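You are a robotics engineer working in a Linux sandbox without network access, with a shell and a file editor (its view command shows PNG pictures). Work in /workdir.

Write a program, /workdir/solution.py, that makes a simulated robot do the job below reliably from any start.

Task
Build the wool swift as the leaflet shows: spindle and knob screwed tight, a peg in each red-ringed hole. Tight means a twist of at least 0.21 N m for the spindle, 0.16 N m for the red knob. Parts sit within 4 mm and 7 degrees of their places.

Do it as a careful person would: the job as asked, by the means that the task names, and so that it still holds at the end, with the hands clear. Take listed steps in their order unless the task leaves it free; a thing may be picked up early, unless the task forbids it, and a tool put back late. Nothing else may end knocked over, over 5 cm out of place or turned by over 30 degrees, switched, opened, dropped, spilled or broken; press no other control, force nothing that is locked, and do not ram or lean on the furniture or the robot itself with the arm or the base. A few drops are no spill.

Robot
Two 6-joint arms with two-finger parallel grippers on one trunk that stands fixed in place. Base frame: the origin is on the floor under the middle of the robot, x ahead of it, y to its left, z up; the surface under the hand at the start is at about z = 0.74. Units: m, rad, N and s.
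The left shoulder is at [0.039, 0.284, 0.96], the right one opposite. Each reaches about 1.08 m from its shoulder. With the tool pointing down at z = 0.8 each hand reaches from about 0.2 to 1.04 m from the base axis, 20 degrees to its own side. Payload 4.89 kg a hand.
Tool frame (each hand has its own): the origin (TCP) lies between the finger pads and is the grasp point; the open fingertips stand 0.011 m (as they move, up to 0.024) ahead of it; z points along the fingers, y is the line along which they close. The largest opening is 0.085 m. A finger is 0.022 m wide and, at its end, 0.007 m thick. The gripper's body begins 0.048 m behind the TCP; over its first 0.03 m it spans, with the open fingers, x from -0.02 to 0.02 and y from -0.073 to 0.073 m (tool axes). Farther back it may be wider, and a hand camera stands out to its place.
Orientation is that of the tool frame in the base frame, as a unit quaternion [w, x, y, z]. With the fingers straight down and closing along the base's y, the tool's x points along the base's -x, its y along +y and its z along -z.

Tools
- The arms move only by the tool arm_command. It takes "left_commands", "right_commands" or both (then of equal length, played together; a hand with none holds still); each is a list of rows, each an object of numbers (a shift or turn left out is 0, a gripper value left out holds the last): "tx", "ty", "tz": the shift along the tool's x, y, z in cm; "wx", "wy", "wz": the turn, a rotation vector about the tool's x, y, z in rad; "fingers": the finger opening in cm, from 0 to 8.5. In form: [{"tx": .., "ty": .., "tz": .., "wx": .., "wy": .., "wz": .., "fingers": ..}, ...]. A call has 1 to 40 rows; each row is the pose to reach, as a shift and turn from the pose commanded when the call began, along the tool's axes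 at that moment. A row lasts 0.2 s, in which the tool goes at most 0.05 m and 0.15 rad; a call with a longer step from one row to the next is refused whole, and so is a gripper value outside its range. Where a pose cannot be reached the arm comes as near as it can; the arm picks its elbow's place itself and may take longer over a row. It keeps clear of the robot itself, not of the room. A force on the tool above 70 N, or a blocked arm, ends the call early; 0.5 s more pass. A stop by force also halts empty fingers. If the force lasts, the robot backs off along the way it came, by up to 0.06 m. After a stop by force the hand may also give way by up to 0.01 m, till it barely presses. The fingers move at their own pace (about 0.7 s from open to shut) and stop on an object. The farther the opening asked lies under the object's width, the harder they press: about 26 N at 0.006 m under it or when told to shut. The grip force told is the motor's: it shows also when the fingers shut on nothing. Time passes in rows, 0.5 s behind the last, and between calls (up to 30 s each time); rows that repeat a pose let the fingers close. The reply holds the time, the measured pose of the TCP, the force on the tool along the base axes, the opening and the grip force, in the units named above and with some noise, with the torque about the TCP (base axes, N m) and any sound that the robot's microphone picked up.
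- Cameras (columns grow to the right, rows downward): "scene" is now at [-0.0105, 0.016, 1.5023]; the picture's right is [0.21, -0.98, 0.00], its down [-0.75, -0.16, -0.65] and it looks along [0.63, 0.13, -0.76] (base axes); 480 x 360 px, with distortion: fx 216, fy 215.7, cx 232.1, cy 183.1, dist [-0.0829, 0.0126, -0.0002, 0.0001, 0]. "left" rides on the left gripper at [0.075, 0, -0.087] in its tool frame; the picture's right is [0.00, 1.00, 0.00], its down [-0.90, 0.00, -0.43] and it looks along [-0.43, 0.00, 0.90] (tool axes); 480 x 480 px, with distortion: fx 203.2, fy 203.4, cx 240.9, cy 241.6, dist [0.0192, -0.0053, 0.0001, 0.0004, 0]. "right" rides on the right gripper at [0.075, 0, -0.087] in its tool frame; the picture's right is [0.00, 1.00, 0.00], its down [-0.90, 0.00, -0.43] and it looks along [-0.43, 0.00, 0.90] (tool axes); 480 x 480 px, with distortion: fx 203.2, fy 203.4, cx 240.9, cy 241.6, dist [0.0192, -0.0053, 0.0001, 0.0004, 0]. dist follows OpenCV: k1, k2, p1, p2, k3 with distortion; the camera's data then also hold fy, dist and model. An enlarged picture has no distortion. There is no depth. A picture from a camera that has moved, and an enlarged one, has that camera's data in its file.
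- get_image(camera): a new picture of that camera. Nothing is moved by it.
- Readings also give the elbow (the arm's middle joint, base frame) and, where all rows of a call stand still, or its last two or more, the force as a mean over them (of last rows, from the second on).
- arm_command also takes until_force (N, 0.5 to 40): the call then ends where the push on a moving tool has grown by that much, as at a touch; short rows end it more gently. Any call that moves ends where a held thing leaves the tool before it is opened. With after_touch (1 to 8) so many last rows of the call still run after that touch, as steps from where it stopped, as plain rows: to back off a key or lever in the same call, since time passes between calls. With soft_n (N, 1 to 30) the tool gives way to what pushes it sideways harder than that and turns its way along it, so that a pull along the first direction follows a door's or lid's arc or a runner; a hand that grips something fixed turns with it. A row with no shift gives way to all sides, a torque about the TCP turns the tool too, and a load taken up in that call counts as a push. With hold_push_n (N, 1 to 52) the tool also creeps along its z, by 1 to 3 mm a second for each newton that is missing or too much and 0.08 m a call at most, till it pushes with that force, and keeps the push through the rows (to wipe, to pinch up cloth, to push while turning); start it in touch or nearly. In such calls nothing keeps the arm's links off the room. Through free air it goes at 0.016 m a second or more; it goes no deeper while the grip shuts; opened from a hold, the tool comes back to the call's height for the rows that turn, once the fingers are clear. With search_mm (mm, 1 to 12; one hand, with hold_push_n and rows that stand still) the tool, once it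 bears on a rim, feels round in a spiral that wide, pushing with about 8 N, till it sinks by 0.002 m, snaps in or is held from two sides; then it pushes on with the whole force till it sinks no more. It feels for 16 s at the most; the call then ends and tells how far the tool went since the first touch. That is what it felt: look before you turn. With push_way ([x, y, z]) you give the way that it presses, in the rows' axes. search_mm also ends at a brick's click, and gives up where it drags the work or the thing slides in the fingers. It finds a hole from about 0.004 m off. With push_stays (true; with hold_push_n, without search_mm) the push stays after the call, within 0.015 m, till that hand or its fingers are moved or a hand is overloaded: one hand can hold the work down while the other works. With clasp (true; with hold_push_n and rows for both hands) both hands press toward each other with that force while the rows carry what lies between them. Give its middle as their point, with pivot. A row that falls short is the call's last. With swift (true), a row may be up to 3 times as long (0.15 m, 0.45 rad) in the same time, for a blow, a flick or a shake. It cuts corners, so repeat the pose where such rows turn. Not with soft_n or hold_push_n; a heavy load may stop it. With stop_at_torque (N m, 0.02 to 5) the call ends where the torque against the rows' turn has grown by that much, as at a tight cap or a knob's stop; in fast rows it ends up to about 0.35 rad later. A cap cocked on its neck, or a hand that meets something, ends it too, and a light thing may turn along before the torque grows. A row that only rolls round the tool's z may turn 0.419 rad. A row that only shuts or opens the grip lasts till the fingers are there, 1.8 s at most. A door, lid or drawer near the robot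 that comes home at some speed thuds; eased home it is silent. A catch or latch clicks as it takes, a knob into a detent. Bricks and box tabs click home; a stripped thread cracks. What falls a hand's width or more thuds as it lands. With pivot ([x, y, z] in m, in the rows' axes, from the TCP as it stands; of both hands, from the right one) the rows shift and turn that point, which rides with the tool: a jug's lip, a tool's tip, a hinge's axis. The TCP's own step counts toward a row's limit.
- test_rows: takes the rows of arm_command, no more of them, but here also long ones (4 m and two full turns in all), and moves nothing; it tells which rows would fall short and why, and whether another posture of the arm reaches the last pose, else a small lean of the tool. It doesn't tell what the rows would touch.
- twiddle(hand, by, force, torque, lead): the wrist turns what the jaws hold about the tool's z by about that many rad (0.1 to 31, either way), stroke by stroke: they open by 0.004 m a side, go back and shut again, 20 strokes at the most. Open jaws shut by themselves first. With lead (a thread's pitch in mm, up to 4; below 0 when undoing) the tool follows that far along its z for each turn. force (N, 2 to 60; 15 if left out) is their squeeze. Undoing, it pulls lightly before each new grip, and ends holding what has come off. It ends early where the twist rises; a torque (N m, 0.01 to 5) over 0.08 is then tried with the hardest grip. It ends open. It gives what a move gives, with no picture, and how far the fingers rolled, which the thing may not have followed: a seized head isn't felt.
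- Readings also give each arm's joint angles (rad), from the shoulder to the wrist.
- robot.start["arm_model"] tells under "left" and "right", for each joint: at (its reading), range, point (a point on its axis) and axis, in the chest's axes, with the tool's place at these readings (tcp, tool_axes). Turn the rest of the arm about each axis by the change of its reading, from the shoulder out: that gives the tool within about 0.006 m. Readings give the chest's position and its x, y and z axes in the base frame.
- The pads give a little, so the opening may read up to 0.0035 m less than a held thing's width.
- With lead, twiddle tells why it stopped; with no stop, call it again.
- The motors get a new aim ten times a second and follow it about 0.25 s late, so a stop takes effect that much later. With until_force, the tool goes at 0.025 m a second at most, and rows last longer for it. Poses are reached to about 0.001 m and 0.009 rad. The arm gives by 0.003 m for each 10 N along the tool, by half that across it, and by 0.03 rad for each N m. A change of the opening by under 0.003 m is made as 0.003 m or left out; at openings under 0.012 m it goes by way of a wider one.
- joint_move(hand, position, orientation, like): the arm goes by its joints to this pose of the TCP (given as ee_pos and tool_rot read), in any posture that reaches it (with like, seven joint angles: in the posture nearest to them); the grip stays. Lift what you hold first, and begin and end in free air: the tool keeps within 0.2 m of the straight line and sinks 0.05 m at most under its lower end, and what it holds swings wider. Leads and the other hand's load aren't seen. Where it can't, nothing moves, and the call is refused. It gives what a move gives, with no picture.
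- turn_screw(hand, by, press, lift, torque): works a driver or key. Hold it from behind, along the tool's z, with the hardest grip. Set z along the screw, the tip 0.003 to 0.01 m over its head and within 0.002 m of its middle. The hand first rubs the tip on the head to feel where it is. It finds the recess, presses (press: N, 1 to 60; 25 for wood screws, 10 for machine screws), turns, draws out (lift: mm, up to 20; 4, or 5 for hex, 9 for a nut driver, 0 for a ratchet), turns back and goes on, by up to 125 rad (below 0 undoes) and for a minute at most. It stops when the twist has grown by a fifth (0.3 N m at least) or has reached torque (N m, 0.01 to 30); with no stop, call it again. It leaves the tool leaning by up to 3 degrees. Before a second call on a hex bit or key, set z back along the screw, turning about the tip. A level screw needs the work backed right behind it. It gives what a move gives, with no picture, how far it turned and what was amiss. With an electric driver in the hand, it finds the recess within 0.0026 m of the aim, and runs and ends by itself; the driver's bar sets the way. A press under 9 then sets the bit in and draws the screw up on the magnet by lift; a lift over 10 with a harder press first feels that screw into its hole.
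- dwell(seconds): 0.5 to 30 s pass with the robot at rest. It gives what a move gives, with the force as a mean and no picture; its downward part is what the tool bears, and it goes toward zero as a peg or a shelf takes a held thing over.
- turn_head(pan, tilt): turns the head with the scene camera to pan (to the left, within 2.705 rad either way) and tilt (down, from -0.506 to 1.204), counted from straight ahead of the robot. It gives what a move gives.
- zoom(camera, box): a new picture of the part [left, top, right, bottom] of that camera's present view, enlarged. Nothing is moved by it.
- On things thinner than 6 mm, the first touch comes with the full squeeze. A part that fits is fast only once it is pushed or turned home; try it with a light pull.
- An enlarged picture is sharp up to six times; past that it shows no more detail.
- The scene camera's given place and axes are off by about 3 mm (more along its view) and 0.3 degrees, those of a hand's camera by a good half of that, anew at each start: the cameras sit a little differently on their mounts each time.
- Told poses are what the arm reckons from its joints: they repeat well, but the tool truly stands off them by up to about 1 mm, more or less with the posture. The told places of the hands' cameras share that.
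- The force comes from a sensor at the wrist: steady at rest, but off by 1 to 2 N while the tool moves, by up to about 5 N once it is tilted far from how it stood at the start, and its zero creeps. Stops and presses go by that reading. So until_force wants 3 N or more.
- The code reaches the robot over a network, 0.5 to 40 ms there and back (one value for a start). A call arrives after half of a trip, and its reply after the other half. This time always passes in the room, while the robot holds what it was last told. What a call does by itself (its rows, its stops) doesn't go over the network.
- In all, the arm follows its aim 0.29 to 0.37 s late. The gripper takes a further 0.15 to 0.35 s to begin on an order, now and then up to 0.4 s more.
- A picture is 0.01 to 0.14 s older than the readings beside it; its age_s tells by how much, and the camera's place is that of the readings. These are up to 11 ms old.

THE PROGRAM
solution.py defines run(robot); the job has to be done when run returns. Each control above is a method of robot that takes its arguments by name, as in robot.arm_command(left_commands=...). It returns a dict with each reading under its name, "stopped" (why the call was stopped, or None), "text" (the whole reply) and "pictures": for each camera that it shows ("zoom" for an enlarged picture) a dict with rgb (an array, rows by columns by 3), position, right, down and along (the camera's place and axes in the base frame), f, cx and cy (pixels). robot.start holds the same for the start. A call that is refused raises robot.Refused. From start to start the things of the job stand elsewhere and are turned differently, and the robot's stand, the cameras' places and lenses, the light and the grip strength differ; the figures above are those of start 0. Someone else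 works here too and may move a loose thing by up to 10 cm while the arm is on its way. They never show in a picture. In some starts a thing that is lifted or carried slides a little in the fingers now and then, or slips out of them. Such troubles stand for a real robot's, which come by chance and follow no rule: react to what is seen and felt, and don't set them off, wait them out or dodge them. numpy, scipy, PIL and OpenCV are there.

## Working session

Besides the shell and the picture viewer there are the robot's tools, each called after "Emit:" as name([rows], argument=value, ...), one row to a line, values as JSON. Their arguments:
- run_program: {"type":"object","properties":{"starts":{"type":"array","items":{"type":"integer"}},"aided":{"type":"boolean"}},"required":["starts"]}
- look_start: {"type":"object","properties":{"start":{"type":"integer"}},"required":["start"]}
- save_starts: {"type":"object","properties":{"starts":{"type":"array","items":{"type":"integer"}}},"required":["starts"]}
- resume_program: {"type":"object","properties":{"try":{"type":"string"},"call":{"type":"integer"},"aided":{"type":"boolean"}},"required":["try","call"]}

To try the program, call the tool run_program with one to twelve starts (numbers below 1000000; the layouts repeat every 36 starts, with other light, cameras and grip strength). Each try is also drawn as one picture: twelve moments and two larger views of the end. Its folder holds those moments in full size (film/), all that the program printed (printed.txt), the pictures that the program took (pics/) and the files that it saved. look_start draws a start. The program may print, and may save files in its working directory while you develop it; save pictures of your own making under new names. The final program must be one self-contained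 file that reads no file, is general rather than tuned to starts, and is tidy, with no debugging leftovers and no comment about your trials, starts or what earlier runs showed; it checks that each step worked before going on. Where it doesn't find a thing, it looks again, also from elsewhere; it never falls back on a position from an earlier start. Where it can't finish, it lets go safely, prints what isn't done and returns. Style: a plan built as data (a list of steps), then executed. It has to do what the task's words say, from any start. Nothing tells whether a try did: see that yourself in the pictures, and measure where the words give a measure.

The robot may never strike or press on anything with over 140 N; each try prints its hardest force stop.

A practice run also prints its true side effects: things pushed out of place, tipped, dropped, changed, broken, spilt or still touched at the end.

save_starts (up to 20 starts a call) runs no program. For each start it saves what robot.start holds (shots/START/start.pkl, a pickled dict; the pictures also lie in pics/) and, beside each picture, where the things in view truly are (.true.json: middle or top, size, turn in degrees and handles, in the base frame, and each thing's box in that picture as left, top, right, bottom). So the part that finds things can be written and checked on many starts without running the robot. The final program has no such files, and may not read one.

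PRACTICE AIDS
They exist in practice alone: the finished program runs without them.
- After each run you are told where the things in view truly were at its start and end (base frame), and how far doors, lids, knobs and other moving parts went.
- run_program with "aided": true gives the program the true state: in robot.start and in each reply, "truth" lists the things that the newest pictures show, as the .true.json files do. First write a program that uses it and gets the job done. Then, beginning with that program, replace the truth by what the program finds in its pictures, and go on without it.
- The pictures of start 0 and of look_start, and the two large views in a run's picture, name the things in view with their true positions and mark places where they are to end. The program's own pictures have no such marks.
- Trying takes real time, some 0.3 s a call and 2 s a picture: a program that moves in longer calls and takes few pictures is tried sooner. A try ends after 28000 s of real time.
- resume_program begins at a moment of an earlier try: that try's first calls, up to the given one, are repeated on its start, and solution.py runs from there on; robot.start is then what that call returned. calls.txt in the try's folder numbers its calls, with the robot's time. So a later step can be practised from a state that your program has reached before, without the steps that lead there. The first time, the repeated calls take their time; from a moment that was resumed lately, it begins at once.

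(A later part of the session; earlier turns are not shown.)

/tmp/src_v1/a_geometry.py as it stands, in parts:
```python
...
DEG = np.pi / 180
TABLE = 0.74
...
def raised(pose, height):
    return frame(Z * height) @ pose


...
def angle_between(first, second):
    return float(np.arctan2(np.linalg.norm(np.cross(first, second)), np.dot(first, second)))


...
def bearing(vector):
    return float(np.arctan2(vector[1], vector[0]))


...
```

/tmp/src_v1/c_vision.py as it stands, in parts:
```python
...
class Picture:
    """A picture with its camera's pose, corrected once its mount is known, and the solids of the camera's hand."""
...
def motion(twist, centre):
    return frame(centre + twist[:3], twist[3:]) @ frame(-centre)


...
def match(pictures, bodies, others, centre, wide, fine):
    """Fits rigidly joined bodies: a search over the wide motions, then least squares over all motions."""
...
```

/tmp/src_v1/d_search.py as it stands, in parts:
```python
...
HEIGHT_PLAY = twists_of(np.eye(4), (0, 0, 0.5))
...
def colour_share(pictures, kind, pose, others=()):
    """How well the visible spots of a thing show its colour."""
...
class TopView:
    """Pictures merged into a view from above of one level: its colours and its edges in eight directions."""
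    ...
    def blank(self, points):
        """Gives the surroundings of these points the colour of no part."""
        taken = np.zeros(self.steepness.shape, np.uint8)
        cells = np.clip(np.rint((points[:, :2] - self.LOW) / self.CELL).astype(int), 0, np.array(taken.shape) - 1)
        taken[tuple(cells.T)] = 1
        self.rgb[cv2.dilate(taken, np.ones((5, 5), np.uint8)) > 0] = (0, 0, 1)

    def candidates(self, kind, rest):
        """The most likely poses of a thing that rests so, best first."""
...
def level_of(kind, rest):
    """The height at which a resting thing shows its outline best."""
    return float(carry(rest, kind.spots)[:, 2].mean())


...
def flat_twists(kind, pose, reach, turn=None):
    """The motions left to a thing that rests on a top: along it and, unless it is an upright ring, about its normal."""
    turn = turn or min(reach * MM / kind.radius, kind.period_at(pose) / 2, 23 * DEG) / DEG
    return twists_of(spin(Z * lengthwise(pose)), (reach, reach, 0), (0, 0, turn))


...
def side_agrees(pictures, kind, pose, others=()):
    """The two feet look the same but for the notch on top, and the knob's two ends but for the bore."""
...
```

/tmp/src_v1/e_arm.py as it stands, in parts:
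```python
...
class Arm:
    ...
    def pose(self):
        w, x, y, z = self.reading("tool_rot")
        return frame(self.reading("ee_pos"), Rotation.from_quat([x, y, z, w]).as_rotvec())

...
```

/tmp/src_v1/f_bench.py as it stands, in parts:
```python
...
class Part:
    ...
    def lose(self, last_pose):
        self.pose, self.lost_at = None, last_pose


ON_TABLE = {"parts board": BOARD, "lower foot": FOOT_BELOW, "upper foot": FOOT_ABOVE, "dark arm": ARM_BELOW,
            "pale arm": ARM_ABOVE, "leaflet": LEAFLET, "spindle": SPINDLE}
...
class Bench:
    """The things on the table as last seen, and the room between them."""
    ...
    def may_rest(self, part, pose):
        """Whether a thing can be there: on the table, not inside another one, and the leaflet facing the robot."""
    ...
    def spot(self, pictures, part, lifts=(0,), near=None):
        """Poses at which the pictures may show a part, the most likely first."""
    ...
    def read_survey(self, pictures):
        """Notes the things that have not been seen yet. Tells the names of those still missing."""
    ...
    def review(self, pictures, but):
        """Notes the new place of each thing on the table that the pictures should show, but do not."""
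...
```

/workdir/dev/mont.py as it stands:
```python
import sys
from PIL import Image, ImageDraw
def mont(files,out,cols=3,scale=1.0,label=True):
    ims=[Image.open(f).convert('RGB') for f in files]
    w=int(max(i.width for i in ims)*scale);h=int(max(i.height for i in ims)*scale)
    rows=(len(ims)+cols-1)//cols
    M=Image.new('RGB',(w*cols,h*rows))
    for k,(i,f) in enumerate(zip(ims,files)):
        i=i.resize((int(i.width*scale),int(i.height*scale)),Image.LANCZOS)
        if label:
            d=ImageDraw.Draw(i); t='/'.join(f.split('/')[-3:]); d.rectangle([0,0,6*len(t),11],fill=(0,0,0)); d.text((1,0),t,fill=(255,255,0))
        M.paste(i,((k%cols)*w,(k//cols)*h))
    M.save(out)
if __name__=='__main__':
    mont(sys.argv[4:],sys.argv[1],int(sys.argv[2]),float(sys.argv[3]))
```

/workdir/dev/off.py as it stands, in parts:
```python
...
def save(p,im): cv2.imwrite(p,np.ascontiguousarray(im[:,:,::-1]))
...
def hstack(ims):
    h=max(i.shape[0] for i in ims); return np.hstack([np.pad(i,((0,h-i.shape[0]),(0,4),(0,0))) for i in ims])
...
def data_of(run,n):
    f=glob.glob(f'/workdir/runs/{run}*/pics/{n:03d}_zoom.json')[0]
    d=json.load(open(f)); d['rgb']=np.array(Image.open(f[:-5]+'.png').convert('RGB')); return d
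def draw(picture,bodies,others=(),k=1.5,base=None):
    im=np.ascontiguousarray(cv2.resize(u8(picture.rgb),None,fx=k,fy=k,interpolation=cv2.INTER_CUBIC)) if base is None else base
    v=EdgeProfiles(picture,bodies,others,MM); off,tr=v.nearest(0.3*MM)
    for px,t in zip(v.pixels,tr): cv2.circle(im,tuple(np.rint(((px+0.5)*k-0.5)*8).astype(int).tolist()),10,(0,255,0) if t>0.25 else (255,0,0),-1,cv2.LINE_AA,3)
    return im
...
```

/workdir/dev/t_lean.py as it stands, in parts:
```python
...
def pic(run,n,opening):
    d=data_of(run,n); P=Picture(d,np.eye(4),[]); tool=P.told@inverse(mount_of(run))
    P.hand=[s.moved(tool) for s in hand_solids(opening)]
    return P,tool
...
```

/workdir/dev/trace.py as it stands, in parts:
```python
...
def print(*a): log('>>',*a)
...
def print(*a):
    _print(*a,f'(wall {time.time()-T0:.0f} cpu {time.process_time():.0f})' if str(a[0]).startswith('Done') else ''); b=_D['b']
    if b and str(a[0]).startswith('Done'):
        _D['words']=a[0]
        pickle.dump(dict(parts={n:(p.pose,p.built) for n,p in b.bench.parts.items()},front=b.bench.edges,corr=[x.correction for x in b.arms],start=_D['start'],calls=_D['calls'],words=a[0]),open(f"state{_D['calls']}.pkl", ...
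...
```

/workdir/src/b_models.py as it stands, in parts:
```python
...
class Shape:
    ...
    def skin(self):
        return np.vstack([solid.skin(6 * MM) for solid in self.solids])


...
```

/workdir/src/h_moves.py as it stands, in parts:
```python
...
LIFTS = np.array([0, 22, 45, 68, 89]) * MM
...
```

Emit:
run_program(starts=[24,25,26,27])

```text
start 24: the program ran to its end; ended at 1129 s after 326 calls; force stops 0; side effects: none; picture: runs/046_start24/film.png
truly, at the start (base frame, m): lower foot middle [0.814, 0.308, 0.753], turned -102.0 degrees; upper foot middle [0.604, 0.143, 0.753], turned 38.0 degrees; wooden spacer middle [0.623, -0.195, 0.775], turned -97.0 degrees; bearing ring middle [0.601, -0.13, 0.768], turned -97.0 degrees; dark arm middle [0.738, 0.534, 0.749], turned 0.0 degrees; pale arm middle [0.703, 0.61, 0.749], turned 7.0 degrees; brass collar middle [0.543, -0.185, 0.768], turned -97.0 degrees; peg middle [0.809, -0.156, 0.798], turned -97.0 degrees; peg middle [0.801, -0.216, 0.798], turned -97.0 degrees; peg middle [0.755, -0.149, 0.798], turned -97.0 degrees; peg middle [0.747, -0.209, 0.798], turned -97.0 degrees; spindle middle [0.834, 0.036, 0.753], turned 97.0 degrees; red knob middle [0.687, -0.206, 0.776], turned -97.0 degrees; parts board middle [0.671, -0.169, 0.752], turned -97.0 degrees
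truly, at the end (base frame, m): lower foot middle [0.442, 0.153, 0.753], turned -135.0 degrees; upper foot middle [0.443, 0.153, 0.753], turned -45.0 degrees; bearing ring middle [0.442, 0.153, 0.806], turned -94.0 degrees; dark arm middle [0.442, 0.153, 0.82], turned -90.0 degrees; pale arm middle [0.442, 0.153, 0.82], turned 0.0 degrees; brass collar middle [0.442, 0.153, 0.833], turned -59.0 degrees; peg middle [0.592, 0.152, 0.863], turned -75.0 degrees; peg middle [0.292, 0.154, 0.863], turned -60.0 degrees; peg middle [0.442, 0.003, 0.863], turned -76.0 degrees; peg middle [0.442, 0.303, 0.863], turned -46.0 degrees; spindle middle [0.442, 0.153, 0.798], turned 165.0 degrees; red knob middle [0.442, 0.153, 0.852], turned -86.0 degrees; lavender basket middle [0.62, -0.745, 0.775], turned -90.0 degrees; sieve plate middle [0.56, -0.83, 0.752], turned -90.0 degrees; onion dome middle [0.715, -0.745, 0.775], turned -90.0 degrees; spirit burner middle [0.565, -0.915, 0.762], turned -90.0 degrees
Done: find the parts.
Done: lay the lower foot, notch up.
Done: check the cameras.
Done: lay the upper foot across it.
Done: stand the spindle in the feet.
Done: screw the spindle tight.
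Done: slide on the wooden spacer.
Done: slide on the bearing ring.
Done: slide on the dark arm, notch up.
Done: lay the pale arm across it.
Done: slide on the brass collar.
Done: set the red knob on the spindle.
Done: screw the knob tight.
Done: set the arms between the feet.
Done: put in peg 1.
Done: put in peg 2.
Done: put in peg 3.
Done: put in peg 4.
Done: check the arms' angle.
Done: move the hands clear.

start 25: the program ran to its end; ended at 1166 s after 398 calls; force stops 0; side effects: none; picture: runs/046_start25/film.png
truly, at the start (base frame, m): lower foot middle [0.754, 0.216, 0.753], turned 175.0 degrees; upper foot middle [0.731, 0.001, 0.753], turned -88.0 degrees; wooden spacer middle [0.585, -0.289, 0.775], turned -95.0 degrees; bearing ring middle [0.56, -0.224, 0.768], turned -95.0 degrees; dark arm middle [0.759, 0.391, 0.749], turned -4.0 degrees; pale arm middle [0.694, 0.497, 0.749], turned -8.0 degrees; brass collar middle [0.505, -0.281, 0.768], turned -95.0 degrees; peg middle [0.769, -0.243, 0.798], turned -95.0 degrees; peg middle [0.764, -0.303, 0.798], turned -95.0 degrees; peg middle [0.715, -0.238, 0.798], turned -95.0 degrees; peg middle [0.709, -0.298, 0.798], turned -95.0 degrees; spindle middle [0.839, 0.073, 0.753], turned -152.0 degrees; red knob middle [0.649, -0.297, 0.776], turned -95.0 degrees; parts board middle [0.632, -0.261, 0.752], turned -95.0 degrees
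truly, at the end (base frame, m): lower foot middle [0.506, 0.11, 0.753], turned -135.0 degrees; upper foot middle [0.506, 0.111, 0.753], turned -44.0 degrees; wooden spacer middle [0.506, 0.11, 0.791], turned -63.0 degrees; dark arm middle [0.506, 0.11, 0.82], turned -91.0 degrees; pale arm middle [0.506, 0.11, 0.82], turned -1.0 degrees; brass collar middle [0.506, 0.11, 0.833], turned -56.0 degrees; peg middle [0.357, 0.114, 0.864], turned -61.0 degrees; peg middle [0.656, 0.106, 0.863], turned -61.0 degrees; peg middle [0.508, 0.26, 0.863], turned -61.0 degrees; peg middle [0.504, -0.04, 0.863], turned -61.0 degrees; spindle middle [0.506, 0.11, 0.798], turned 147.0 degrees; red knob middle [0.506, 0.11, 0.852], turned -68.0 degrees; lavender basket middle [0.62, -0.845, 0.775], turned -90.0 degrees
Done: find the parts.
Done: lay the lower foot, notch up.
Done: check the cameras.
Done: lay the upper foot across it.
Done: stand the spindle in the feet.
Done: screw the spindle tight.
Done: slide on the wooden spacer.
Done: slide on the bearing ring.
Done: slide on the dark arm, notch up.
Done: lay the pale arm across it.
Done: slide on the brass collar.
Done: set the red knob on the spindle.
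Done: screw the knob tight.
Done: set the arms between the feet.
Done: put in peg 1.
Done: put in peg 2.
Done: put in peg 3.
Done: put in peg 4.
Done: check the arms' angle.
Done: move the hands clear.

start 26: the program ran to its end; ended at 1085 s after 332 calls; force stops 0; side effects: none; picture: runs/046_start26/film.png
truly, at the start (base frame, m): lower foot middle [0.822, 0.385, 0.753], turned 12.0 degrees; upper foot middle [0.752, 0.198, 0.753], turned -161.0 degrees; wooden spacer middle [0.751, -0.12, 0.775], turned -92.0 degrees; bearing ring middle [0.723, -0.057, 0.768], turned -92.0 degrees; dark arm middle [0.811, 0.549, 0.749], turned 3.0 degrees; pale arm middle [0.814, 0.678, 0.749], turned 13.0 degrees; brass collar middle [0.671, -0.118, 0.768], turned -92.0 degrees; peg middle [0.932, -0.063, 0.798], turned -92.0 degrees; peg middle [0.931, -0.123, 0.798], turned -92.0 degrees; peg middle [0.877, -0.062, 0.798], turned -92.0 degrees; peg middle [0.876, -0.122, 0.798], turned -92.0 degrees; spindle middle [1.01, 0.256, 0.753], turned -148.0 degrees; red knob middle [0.816, -0.125, 0.776], turned -92.0 degrees; parts board middle [0.797, -0.09, 0.752], turned -92.0 degrees
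truly, at the end (base frame, m): lower foot middle [0.491, 0.112, 0.753], turned -46.0 degrees; upper foot middle [0.491, 0.112, 0.753], turned -136.0 degrees; wooden spacer middle [0.491, 0.112, 0.791], turned -104.0 degrees; bearing ring middle [0.491, 0.112, 0.806], turned -97.0 degrees; dark arm middle [0.491, 0.112, 0.82], turned 0.0 degrees; pale arm middle [0.491, 0.112, 0.82], turned -90.0 degrees; brass collar middle [0.491, 0.112, 0.833], turned -61.0 degrees; peg middle [0.49, -0.038, 0.863], turned -75.0 degrees; peg middle [0.492, 0.262, 0.863], turned -60.0 degrees; peg middle [0.341, 0.113, 0.863], turned -60.0 degrees; peg middle [0.641, 0.112, 0.863], turned -60.0 degrees; spindle middle [0.491, 0.112, 0.798], turned 109.0 degrees; red knob middle [0.491, 0.112, 0.852], turned -105.0 degrees; sieve plate middle [0.66, -0.78, 0.752], turned -90.0 degrees; lavender basket middle [0.72, -0.695, 0.775], turned -90.0 degrees
Done: find the parts.
Done: lay the lower foot, notch up.
Done: check the cameras.
Done: lay the upper foot across it.
Done: stand the spindle in the feet.
Done: screw the spindle tight.
Done: slide on the wooden spacer.
Done: slide on the bearing ring.
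Done: slide on the dark arm, notch up.
Done: lay the pale arm across it.
Done: slide on the brass collar.
Done: set the red knob on the spindle.
Done: screw the knob tight.
Done: set the arms between the feet.
Done: put in peg 1.
Done: put in peg 2.
Done: put in peg 3.
Done: put in peg 4.
Done: check the arms' angle.
Done: move the hands clear.

start 27: the program ran to its end; ended at 1055 s after 339 calls; force stops 0; side effects: none; picture: runs/046_start27/film.png
truly, at the start (base frame, m): lower foot middle [0.948, 0.263, 0.753], turned -35.0 degrees; upper foot middle [0.933, 0.015, 0.753], turned -96.0 degrees; wooden spacer middle [0.775, -0.267, 0.775], turned -89.0 degrees; bearing ring middle [0.744, -0.206, 0.768], turned -89.0 degrees; dark arm middle [0.648, 0.222, 0.749], turned 125.0 degrees; pale arm middle [0.731, 0.554, 0.749], turned -29.0 degrees; brass collar middle [0.695, -0.269, 0.768], turned -89.0 degrees; peg middle [0.954, -0.201, 0.798], turned -89.0 degrees; peg middle [0.955, -0.261, 0.798], turned -89.0 degrees; peg middle [0.899, -0.202, 0.798], turned -89.0 degrees; peg middle [0.9, -0.262, 0.798], turned -89.0 degrees; spindle middle [0.695, -0.359, 0.753], turned 57.0 degrees; red knob middle [0.84, -0.269, 0.776], turned -89.0 degrees; parts board middle [0.819, -0.234, 0.752], turned -89.0 degrees
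truly, at the end (base frame, m): lower foot middle [0.514, 0.051, 0.753], turned -136.0 degrees; upper foot middle [0.514, 0.051, 0.753], turned -45.0 degrees; wooden spacer middle [0.514, 0.051, 0.791], turned -109.0 degrees; bearing ring middle [0.514, 0.051, 0.806], turned -97.0 degrees; dark arm middle [0.514, 0.051, 0.82], turned 89.0 degrees; pale arm middle [0.514, 0.051, 0.82], turned -1.0 degrees; brass collar middle [0.514, 0.051, 0.833], turned -63.0 degrees; peg middle [0.664, 0.049, 0.863], turned -76.0 degrees; peg middle [0.364, 0.053, 0.863], turned -59.0 degrees; peg middle [0.512, -0.099, 0.863], turned -73.0 degrees; peg middle [0.516, 0.201, 0.863], turned -46.0 degrees; red knob middle [0.514, 0.051, 0.852], turned -116.0 degrees
Done: find the parts.
Done: lay the lower foot, notch up.
Done: check the cameras.
Done: lay the upper foot across it.
Done: stand the spindle in the feet.
Done: screw the spindle tight.
Done: slide on the wooden spacer.
Done: slide on the bearing ring.
Done: slide on the dark arm, notch up.
Done: lay the pale arm across it.
Done: slide on the brass collar.
Done: set the red knob on the spindle.
Done: screw the knob tight.
Done: set the arms between the feet.
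Done: put in peg 1.
Done: put in peg 2.
Done: put in peg 3.
Done: put in peg 4.
Done: check the arms' angle.
Done: move the hands clear.
```

```bash
cd /workdir && md5sum solution.py && cat > dev/ends.py <<'E'
import sys,glob
from PIL import Image,ImageDraw
runs=sys.argv[2:]
ims=[]
for r in runs:
    f=sorted(glob.glob(f'/workdir/runs/{r}/film/*.png'))[-1]; im=Image.open(f).convert('RGB')
    im=im.resize((640,int(640*im.height/im.width)),Image.LANCZOS); ImageDraw.Draw(im).text((4,4),r,fill=(255,0,0)); ims.append(im)
M=Image.new('RGB',(1280,ims[0].height*((len(ims)+1)//2)))
for k,i in enumerate(ims): M.paste(i,((k%2)*640,(k//2)*i.height))
M.save(sys.argv[1])
E
python3 dev/ends.py /tmp/ends.png 046_start24 046_start25 046_start26 046_start27
```

```text
afb7b68a412ed4a3ffd4ea9819844bc2  solution.py
```

View /tmp/ends.png

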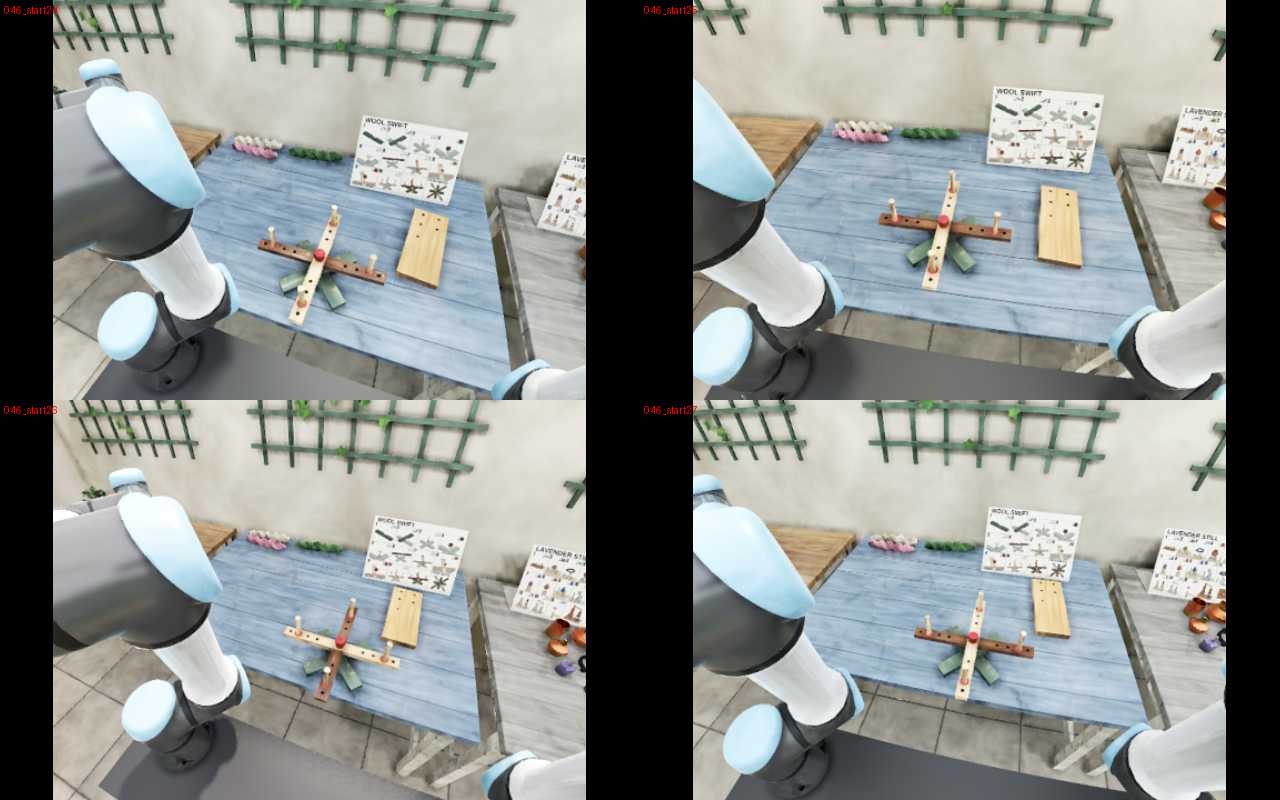

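Emit:
run_program(starts=[28,29,30,31])

```text
start 28: the program ran to its end; ended at 1212 s after 398 calls; force stops 0; side effects: none; picture: runs/047_start28/film.png
truly, at the start (base frame, m): lower foot middle [0.691, 0.291, 0.753], turned -171.0 degrees; upper foot middle [0.871, 0.088, 0.753], turned -124.0 degrees; wooden spacer middle [0.718, -0.232, 0.775], turned -97.0 degrees; bearing ring middle [0.696, -0.167, 0.768], turned -97.0 degrees; dark arm middle [0.821, 0.389, 0.749], turned 6.0 degrees; pale arm middle [0.886, 0.581, 0.749], turned 18.0 degrees; brass collar middle [0.638, -0.222, 0.768], turned -97.0 degrees; peg middle [0.904, -0.194, 0.798], turned -97.0 degrees; peg middle [0.897, -0.253, 0.798], turned -97.0 degrees; peg middle [0.85, -0.187, 0.798], turned -97.0 degrees; peg middle [0.842, -0.246, 0.798], turned -97.0 degrees; spindle middle [0.665, 0.047, 0.753], turned -68.0 degrees; red knob middle [0.782, -0.244, 0.776], turned -97.0 degrees; parts board middle [0.767, -0.206, 0.752], turned -97.0 degrees
truly, at the end (base frame, m): lower foot middle [0.549, 0.069, 0.753], turned -136.0 degrees; upper foot middle [0.549, 0.069, 0.753], turned -46.0 degrees; wooden spacer middle [0.549, 0.069, 0.791], turned -115.0 degrees; bearing ring middle [0.549, 0.069, 0.806], turned -98.0 degrees; dark arm middle [0.549, 0.069, 0.82], turned -90.0 degrees; pale arm middle [0.549, 0.069, 0.82], turned 0.0 degrees; brass collar middle [0.549, 0.069, 0.833], turned -59.0 degrees; peg middle [0.699, 0.069, 0.863], turned -91.0 degrees; peg middle [0.399, 0.07, 0.863], turned -69.0 degrees; peg middle [0.548, -0.081, 0.863], turned -90.0 degrees; peg middle [0.55, 0.219, 0.863], turned -61.0 degrees; spindle middle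 [0.549, 0.069, 0.798], turned -144.0 degrees; red knob middle [0.549, 0.069, 0.852], turned -117.0 degrees
Done: find the parts.
Trouble: the left arm was stopped on its way: stopped in row 8 (left hand): the held thing left the tool; the commanded pose is now the measured one.
Looking for the lower foot.
Trouble: the lower foot is not seen where it was expected.
Trouble: the lower foot is not seen where it was expected.
Trouble: the lower foot is not seen where it was expected.
Done: lay the lower foot, notch up.
Done: check the cameras.
Done: lay the upper foot across it.
Done: stand the spindle in the feet.
Done: screw the spindle tight.
Done: slide on the wooden spacer.
Done: slide on the bearing ring.
Done: slide on the dark arm, notch up.
Done: lay the pale arm across it.
Done: slide on the brass collar.
Done: set the red knob on the spindle.
Done: screw the knob tight.
Done: set the arms between the feet.
Done: put in peg 1.
Done: put in peg 2.
Done: put in peg 3.
Done: put in peg 4.
Done: check the arms' angle.
Done: move the hands clear.

start 29: the program ran to its end; ended at 1107 s after 346 calls; force stops 0; side effects: none; picture: runs/047_start29/film.png
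truly, at the start (base frame, m): lower foot middle [0.518, 0.225, 0.753], turned -159.0 degrees; upper foot middle [0.613, 0.077, 0.753], turned -163.0 degrees; wooden spacer middle [0.682, -0.194, 0.775], turned -85.0 degrees; bearing ring middle [0.647, -0.135, 0.768], turned -85.0 degrees; dark arm middle [0.79, 0.4, 0.749], turned 178.0 degrees; pale arm middle [0.738, 0.656, 0.749], turned 57.0 degrees; brass collar middle [0.603, -0.201, 0.768], turned -85.0 degrees; peg middle [0.856, -0.117, 0.798], turned -85.0 degrees; peg middle [0.861, -0.177, 0.798], turned -85.0 degrees; peg middle [0.802, -0.122, 0.798], turned -85.0 degrees; peg middle [0.807, -0.182, 0.798], turned -85.0 degrees; spindle middle [0.491, -0.185, 0.753], turned 43.0 degrees; red knob middle [0.747, -0.192, 0.776], turned -85.0 degrees; parts board middle [0.724, -0.159, 0.752], turned -85.0 degrees
truly, at the end (base frame, m): lower foot middle [0.445, 0.134, 0.753], turned -136.0 degrees; upper foot middle [0.445, 0.134, 0.753], turned 134.0 degrees; wooden spacer middle [0.445, 0.134, 0.791], turned -72.0 degrees; bearing ring middle [0.445, 0.134, 0.806], turned -78.0 degrees; dark arm middle [0.445, 0.134, 0.82], turned 89.0 degrees; pale arm middle [0.445, 0.134, 0.82], turned 179.0 degrees; brass collar middle [0.445, 0.134, 0.833], turned -53.0 degrees; peg middle [0.595, 0.13, 0.863], turned -62.0 degrees; peg middle [0.296, 0.137, 0.864], turned -47.0 degrees; peg middle [0.443, -0.017, 0.863], turned -61.0 degrees; peg middle [0.448, 0.283, 0.863], turned -31.0 degrees; spindle middle [0.445, 0.134, 0.798], turned -141.0 degrees; red knob middle [0.445, 0.134, 0.852], turned -73.0 degrees; lavender basket middle [0.62, -0.745, 0.775], turned -90.0 degrees; sieve plate middle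 [0.56, -0.83, 0.752], turned -90.0 degrees; onion dome middle [0.715, -0.745, 0.775], turned -90.0 degrees
Done: find the parts.
Done: lay the lower foot, notch up.
Done: check the cameras.
Done: lay the upper foot across it.
Done: stand the spindle in the feet.
Done: screw the spindle tight.
Done: slide on the wooden spacer.
Done: slide on the bearing ring.
Done: slide on the dark arm, notch up.
Done: lay the pale arm across it.
Done: slide on the brass collar.
Done: set the red knob on the spindle.
Done: screw the knob tight.
Done: set the arms between the feet.
Done: put in peg 1.
Done: put in peg 2.
Done: put in peg 3.
Done: put in peg 4.
Done: check the arms' angle.
Done: move the hands clear.

start 30: the program ran to its end; ended at 1054 s after 363 calls; force stops 0; side effects: none; picture: runs/047_start30/film.png
truly, at the start (base frame, m): lower foot middle [0.827, -0.041, 0.753], turned 41.0 degrees; upper foot middle [0.599, 0.088, 0.753], turned -55.0 degrees; wooden spacer middle [0.716, -0.296, 0.775], turned -89.0 degrees; bearing ring middle [0.685, -0.235, 0.768], turned -89.0 degrees; dark arm middle [0.656, 0.294, 0.749], turned -178.0 degrees; pale arm middle [0.764, 0.516, 0.749], turned -34.0 degrees; brass collar middle [0.636, -0.298, 0.768], turned -89.0 degrees; peg middle [0.895, -0.23, 0.798], turned -89.0 degrees; peg middle [0.896, -0.29, 0.798], turned -89.0 degrees; peg middle [0.84, -0.231, 0.798], turned -89.0 degrees; peg middle [0.841, -0.291, 0.798], turned -89.0 degrees; spindle middle [0.528, -0.335, 0.753], turned -129.0 degrees; red knob middle [0.782, -0.298, 0.776], turned -89.0 degrees; parts board middle [0.761, -0.263, 0.752], turned -89.0 degrees
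truly, at the end (base frame, m): lower foot middle [0.465, 0.089, 0.753], turned -62.0 degrees; upper foot middle [0.465, 0.089, 0.753], turned 29.0 degrees; wooden spacer middle [0.465, 0.089, 0.791], turned -85.0 degrees; bearing ring middle [0.465, 0.09, 0.806], turned -74.0 degrees; dark arm middle [0.465, 0.089, 0.82], turned 165.0 degrees; pale arm middle [0.465, 0.089, 0.82], turned -106.0 degrees; brass collar middle [0.465, 0.089, 0.833], turned -47.0 degrees; peg middle [0.424, -0.056, 0.863], turned -76.0 degrees; peg middle [0.506, 0.233, 0.864], turned -46.0 degrees; peg middle [0.32, 0.129, 0.863], turned -45.0 degrees; peg middle [0.61, 0.049, 0.863], turned -60.0 degrees; spindle middle [0.465, 0.089, 0.798], turned -178.0 degrees; red knob middle [0.465, 0.089, 0.852], turned -85.0 degrees
Done: find the parts.
Done: lay the lower foot, notch up.
Done: check the cameras.
Done: lay the upper foot across it.
Done: stand the spindle in the feet.
Done: screw the spindle tight.
Done: slide on the wooden spacer.
Done: slide on the bearing ring.
Done: slide on the dark arm, notch up.
Done: lay the pale arm across it.
Done: slide on the brass collar.
Done: set the red knob on the spindle.
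Done: screw the knob tight.
Done: set the arms between the feet.
Done: put in peg 1.
Done: put in peg 2.
Done: put in peg 3.
Done: put in peg 4.
Done: check the arms' angle.
Done: move the hands clear.

start 31: the program ran to its end; ended at 1114 s after 350 calls; force stops 0; side effects: none; picture: runs/047_start31/film.png
truly, at the start (base frame, m): lower foot middle [0.839, 0.238, 0.753], turned -152.0 degrees; upper foot middle [0.821, 0.067, 0.753], turned 9.0 degrees; wooden spacer middle [0.737, -0.138, 0.775], turned -82.0 degrees; bearing ring middle [0.699, -0.081, 0.768], turned -82.0 degrees; dark arm middle [0.765, 0.386, 0.749], turned 176.0 degrees; pale arm middle [0.873, 0.652, 0.749], turned -135.0 degrees; brass collar middle [0.658, -0.149, 0.768], turned -82.0 degrees; peg middle [0.907, -0.052, 0.798], turned -82.0 degrees; peg middle [0.915, -0.111, 0.798], turned -82.0 degrees; peg middle [0.853, -0.059, 0.798], turned -82.0 degrees; peg middle [0.861, -0.119, 0.798], turned -82.0 degrees; spindle middle [0.85, -0.261, 0.753], turned 27.0 degrees; red knob middle [0.802, -0.132, 0.776], turned -82.0 degrees; parts board middle [0.778, -0.1, 0.752], turned -82.0 degrees
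truly, at the end (base frame, m): lower foot middle [0.542, 0.109, 0.753], turned -137.0 degrees; upper foot middle [0.542, 0.109, 0.753], turned -46.0 degrees; wooden spacer middle [0.542, 0.109, 0.791], turned -103.0 degrees; bearing ring middle [0.542, 0.109, 0.806], turned -124.0 degrees; dark arm middle [0.542, 0.109, 0.82], turned 90.0 degrees; pale arm middle [0.542, 0.109, 0.82], turned 0.0 degrees; brass collar middle [0.542, 0.109, 0.833], turned -51.0 degrees; peg middle [0.692, 0.108, 0.863], turned -75.0 degrees; peg middle [0.392, 0.11, 0.863], turned -46.0 degrees; peg middle [0.541, -0.041, 0.863], turned -90.0 degrees; peg middle [0.542, 0.259, 0.863], turned -30.0 degrees; spindle middle [0.542, 0.109, 0.798], turned -145.0 degrees; red knob middle [0.542, 0.109, 0.852], turned -104.0 degrees
Done: find the parts.
Done: lay the lower foot, notch up.
Done: check the cameras.
Done: lay the upper foot across it.
Done: stand the spindle in the feet.
Done: screw the spindle tight.
Done: slide on the wooden spacer.
Done: slide on the bearing ring.
Done: slide on the dark arm, notch up.
Done: lay the pale arm across it.
Done: slide on the brass collar.
Done: set the red knob on the spindle.
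Done: screw the knob tight.
Done: set the arms between the feet.
Done: put in peg 1.
Done: put in peg 2.
Done: put in peg 3.
Done: put in peg 4.
Done: check the arms' angle.
Done: move the hands clear.
```

```bash
cd /workdir && python3 dev/ends.py /tmp/ends.png 047_start28 047_start29 047_start30 047_start31; P=runs/047_start28/pics; ls $P | grep zoom.png | head -32 | tr '\n' ' '; python3 dev/mont.py /tmp/m28.png 5 0.52 $(ls $P/*zoom.png | sed -n 9,28p); sed -n 18,62p runs/047_start28/calls.txt | awk '{printf "%s:%s:%s ", $1,$2,substr($4,1,3)}'
```

```text
004_zoom.png 005_zoom.png 007_zoom.png 008_zoom.png 012_zoom.png 013_zoom.png 016_zoom.png 017_zoom.png 022_zoom.png 025_zoom.png 038_zoom.png 039_zoom.png 041_zoom.png 042_zoom.png 047_zoom.png 049_zoom.png 052_zoom.png 054_zoom.png 055_zoom.png 058_zoom.png 059_zoom.png 063_zoom.png 064_zoom.png 066_zoom.png 067_zoom.png 071_zoom.png 075_zoom.png 080_zoom.png 084_zoom.png 087_zoom.png 089_zoom.png 091_zoom.png 18:50.1:arm 19:52.3:arm 20:52.3:zoo 21:54.7:arm 22:56.7:arm 23:58.8:arm 24:60.5:arm 25:62.1:arm 26:63.8:arm 27:70.6:arm 28:76.3:arm 29:76.3:zoo 30:76.4:zoo 31:80.7:arm 32:80.7:zoo 33:80.7:zoo 34:91.6:arm 35:97.1:arm 36:97.2:zoo 37:100.5:arm 38:100.6:zoo 39:104.1:arm 40:104.1:zoo 41:109.4:arm 42:109.4:zoo 43:109.5:zoo 44:112.8:arm 45:112.8:zoo 46:112.8:zoo 47:116.8:arm 48:121.1:arm 49:121.1:zoo 50:121.2:zoo 51:124.5:arm 52:124.5:zoo 53:124.5:zoo 54:137.8:arm 55:143.4:arm 56:143.4:zoo 57:146.0:arm 58:148.2:arm 59:148.2:zoo 60:150.4:arm 61:152.4:arm 62:155.6:arm 
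```

View /tmp/m28.png

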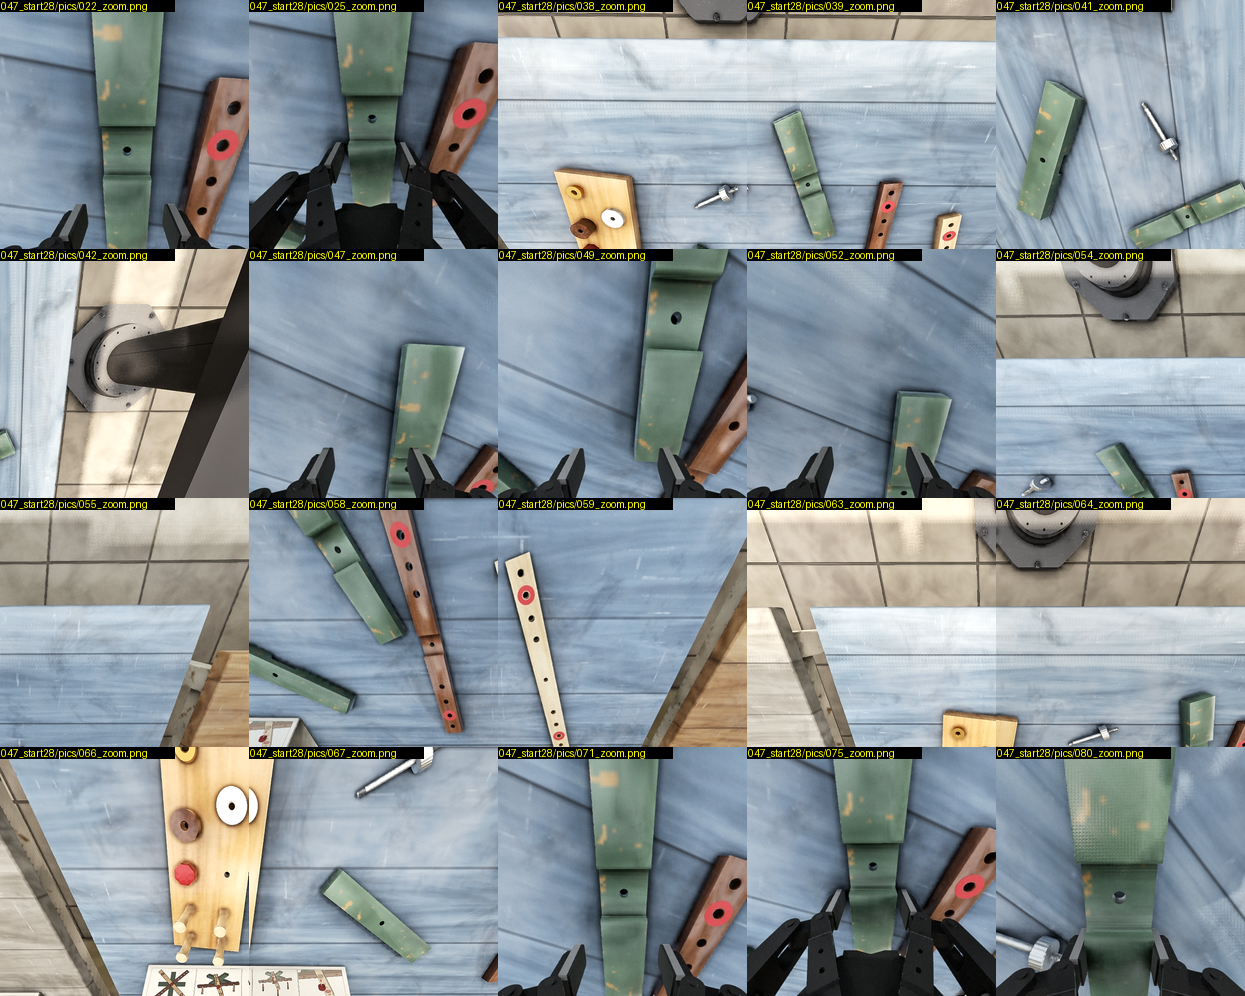

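View /tmp/ends.png

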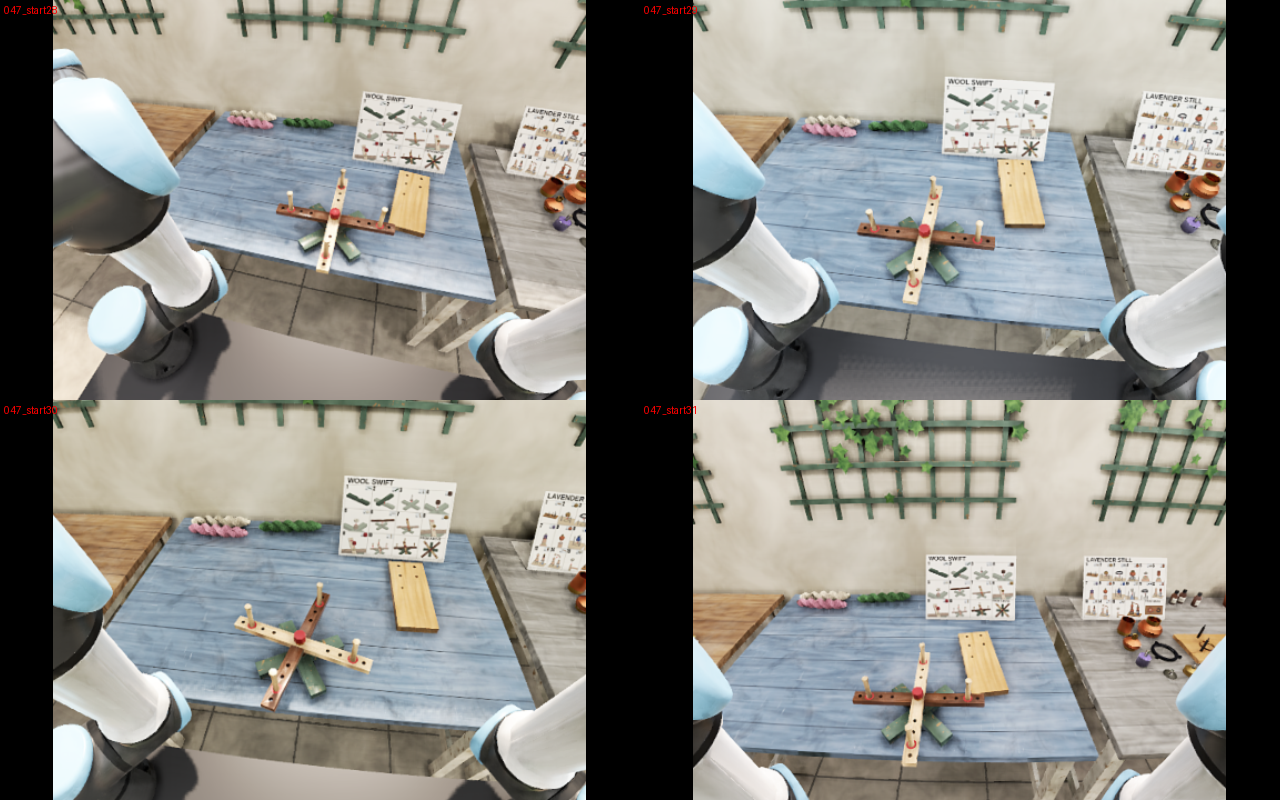

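```bash
cd /workdir && cat > dev/t_28.py <<'E'
src=open('/workdir/dev/t_lean.py').read().split("if __name__")[0]; exec(src)
def pic2(run,n):
    P,tool=pic(run,n,0.085); Q=Picture(data_of(run,n),None,P.hand); return Q
run='047_start28'
b=Bench(); print(b.read_survey([pic2(run,n) for n in (4,5,7,8,12,13,16,17)]),b.edges)
for k in ON_TABLE: print(k,b[k].pose[:3,3],bearing(b[k].pose[:3,0])/DEG)
part=b['lower foot']; last=raised(part.pose,0.04); part.lose(last)
Ps=[pic2(run,n) for n in (38,39,41,42)]
b.review(Ps,part)
for k in ON_TABLE:
    if b[k].pose is not None: print(' ',k,b[k].pose[:3,3])
rest=raised(part.kind.rests[0],TABLE); view=TopView(Ps,level_of(part.kind,rest)); view.blank(b.skin(part))
for g in itertools.islice(view.candidates(part.kind,rest),6):
    near=Ps; f=match(near,[(part.kind.shape,g)],(),g[:3,3],flat_twists(part.kind,g,6),HEIGHT_PLAY); p=f.motion@g
    print(g[:3,3],round(bearing(g[:3,0])/DEG),b.may_rest(part,g),f'sup {f.support:.2f} col {colour_share(near,part.kind,p):.2f} side {side_agrees(near,part.kind,p)}',p[:3,3],[round(match([q],[(part.kind.shape,g)],(),g[:3,3],flat_twists(part.kind,g,6),HEIGHT_PLAY).support,2) for q in Ps])
for p in b.spot(Ps,part,LIFTS,last)[:5]: print('spot',p[:3,3],round(bearing(p[:3,0])/DEG),round(angle_between(p[:3,2],Z)/DEG))
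g=next(view.candidates(part.kind,rest)); f=match(Ps,[(part.kind.shape,g)],(),g[:3,3],flat_twists(part.kind,g,6),HEIGHT_PLAY)
save('/tmp/t28.png',hstack([draw(q,[(part.kind.shape,f.motion@g)],k=1.3) for q in Ps[1:3]]))
E
python3 dev/t_28.py
```

```text
[] (np.float64(0.40800000000000003), np.float64(-0.465), np.float64(0.846))
parts board [ 0.7672 -0.2055  0.752 ] -97.44188973222867
lower foot [0.6947 0.2902 0.753 ] 9.293650945743172
upper foot [0.8712 0.0865 0.753 ] 55.770058830406334
dark arm [0.8246 0.3882 0.749 ] 5.762545277061244
pale arm [0.8894 0.5804 0.749 ] 18.15850172121724
leaflet [ 0.9831 -0.1554  0.74  ] -0.8981421654881546
spindle [0.6574 0.0693 0.7568] 112.63664370762608
  parts board [ 0.7672 -0.2055  0.752 ]
  upper foot [0.8712 0.0865 0.753 ]
  dark arm [0.8246 0.3882 0.749 ]
  pale arm [0.8894 0.5804 0.749 ]
  leaflet [ 0.9831 -0.1554  0.74  ]
  spindle [0.6574 0.0693 0.7568]
[0.627 0.204 0.753] 24 True sup 0.88 col 0.92 side True [0.6264 0.2042 0.7524] [0.0, 0.97, 0.84, 0.94]
[0.588 0.186 0.753] 24 True sup 0.40 col 0.84 side True [0.5894 0.1877 0.7524] [0.0, 0.49, 0.49, 0.43]
[0.663 0.222 0.753] 26 True sup 0.27 col 0.78 side True [0.6695 0.2235 0.7526] [0.0, 0.29, 0.36, 0.0]
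[0.486 0.144 0.753] 21 True sup 0.48 col 0.49 side True [0.4861 0.1423 0.7529] [0.0, 0.48, 0.93, 0.4]
[0.531 0.162 0.753] 24 True sup 0.38 col 0.45 side True [0.528  0.1615 0.7528] [0.14, 0.35, 0.58, 0.33]
[0.723 0.249 0.753] 26 True sup 0.54 col 0.77 side True [0.7231 0.2486 0.7529] [0.0, 0.62, 0.6, 0.0]
spot [0.6264 0.2042 0.753 ] 24 0
spot [0.7646 0.266  0.753 ] 24 0
spot [0.7231 0.2486 0.753 ] 26 0
spot [0.5894 0.1877 0.753 ] 24 0
spot [0.6695 0.2235 0.753 ] 24 0
```

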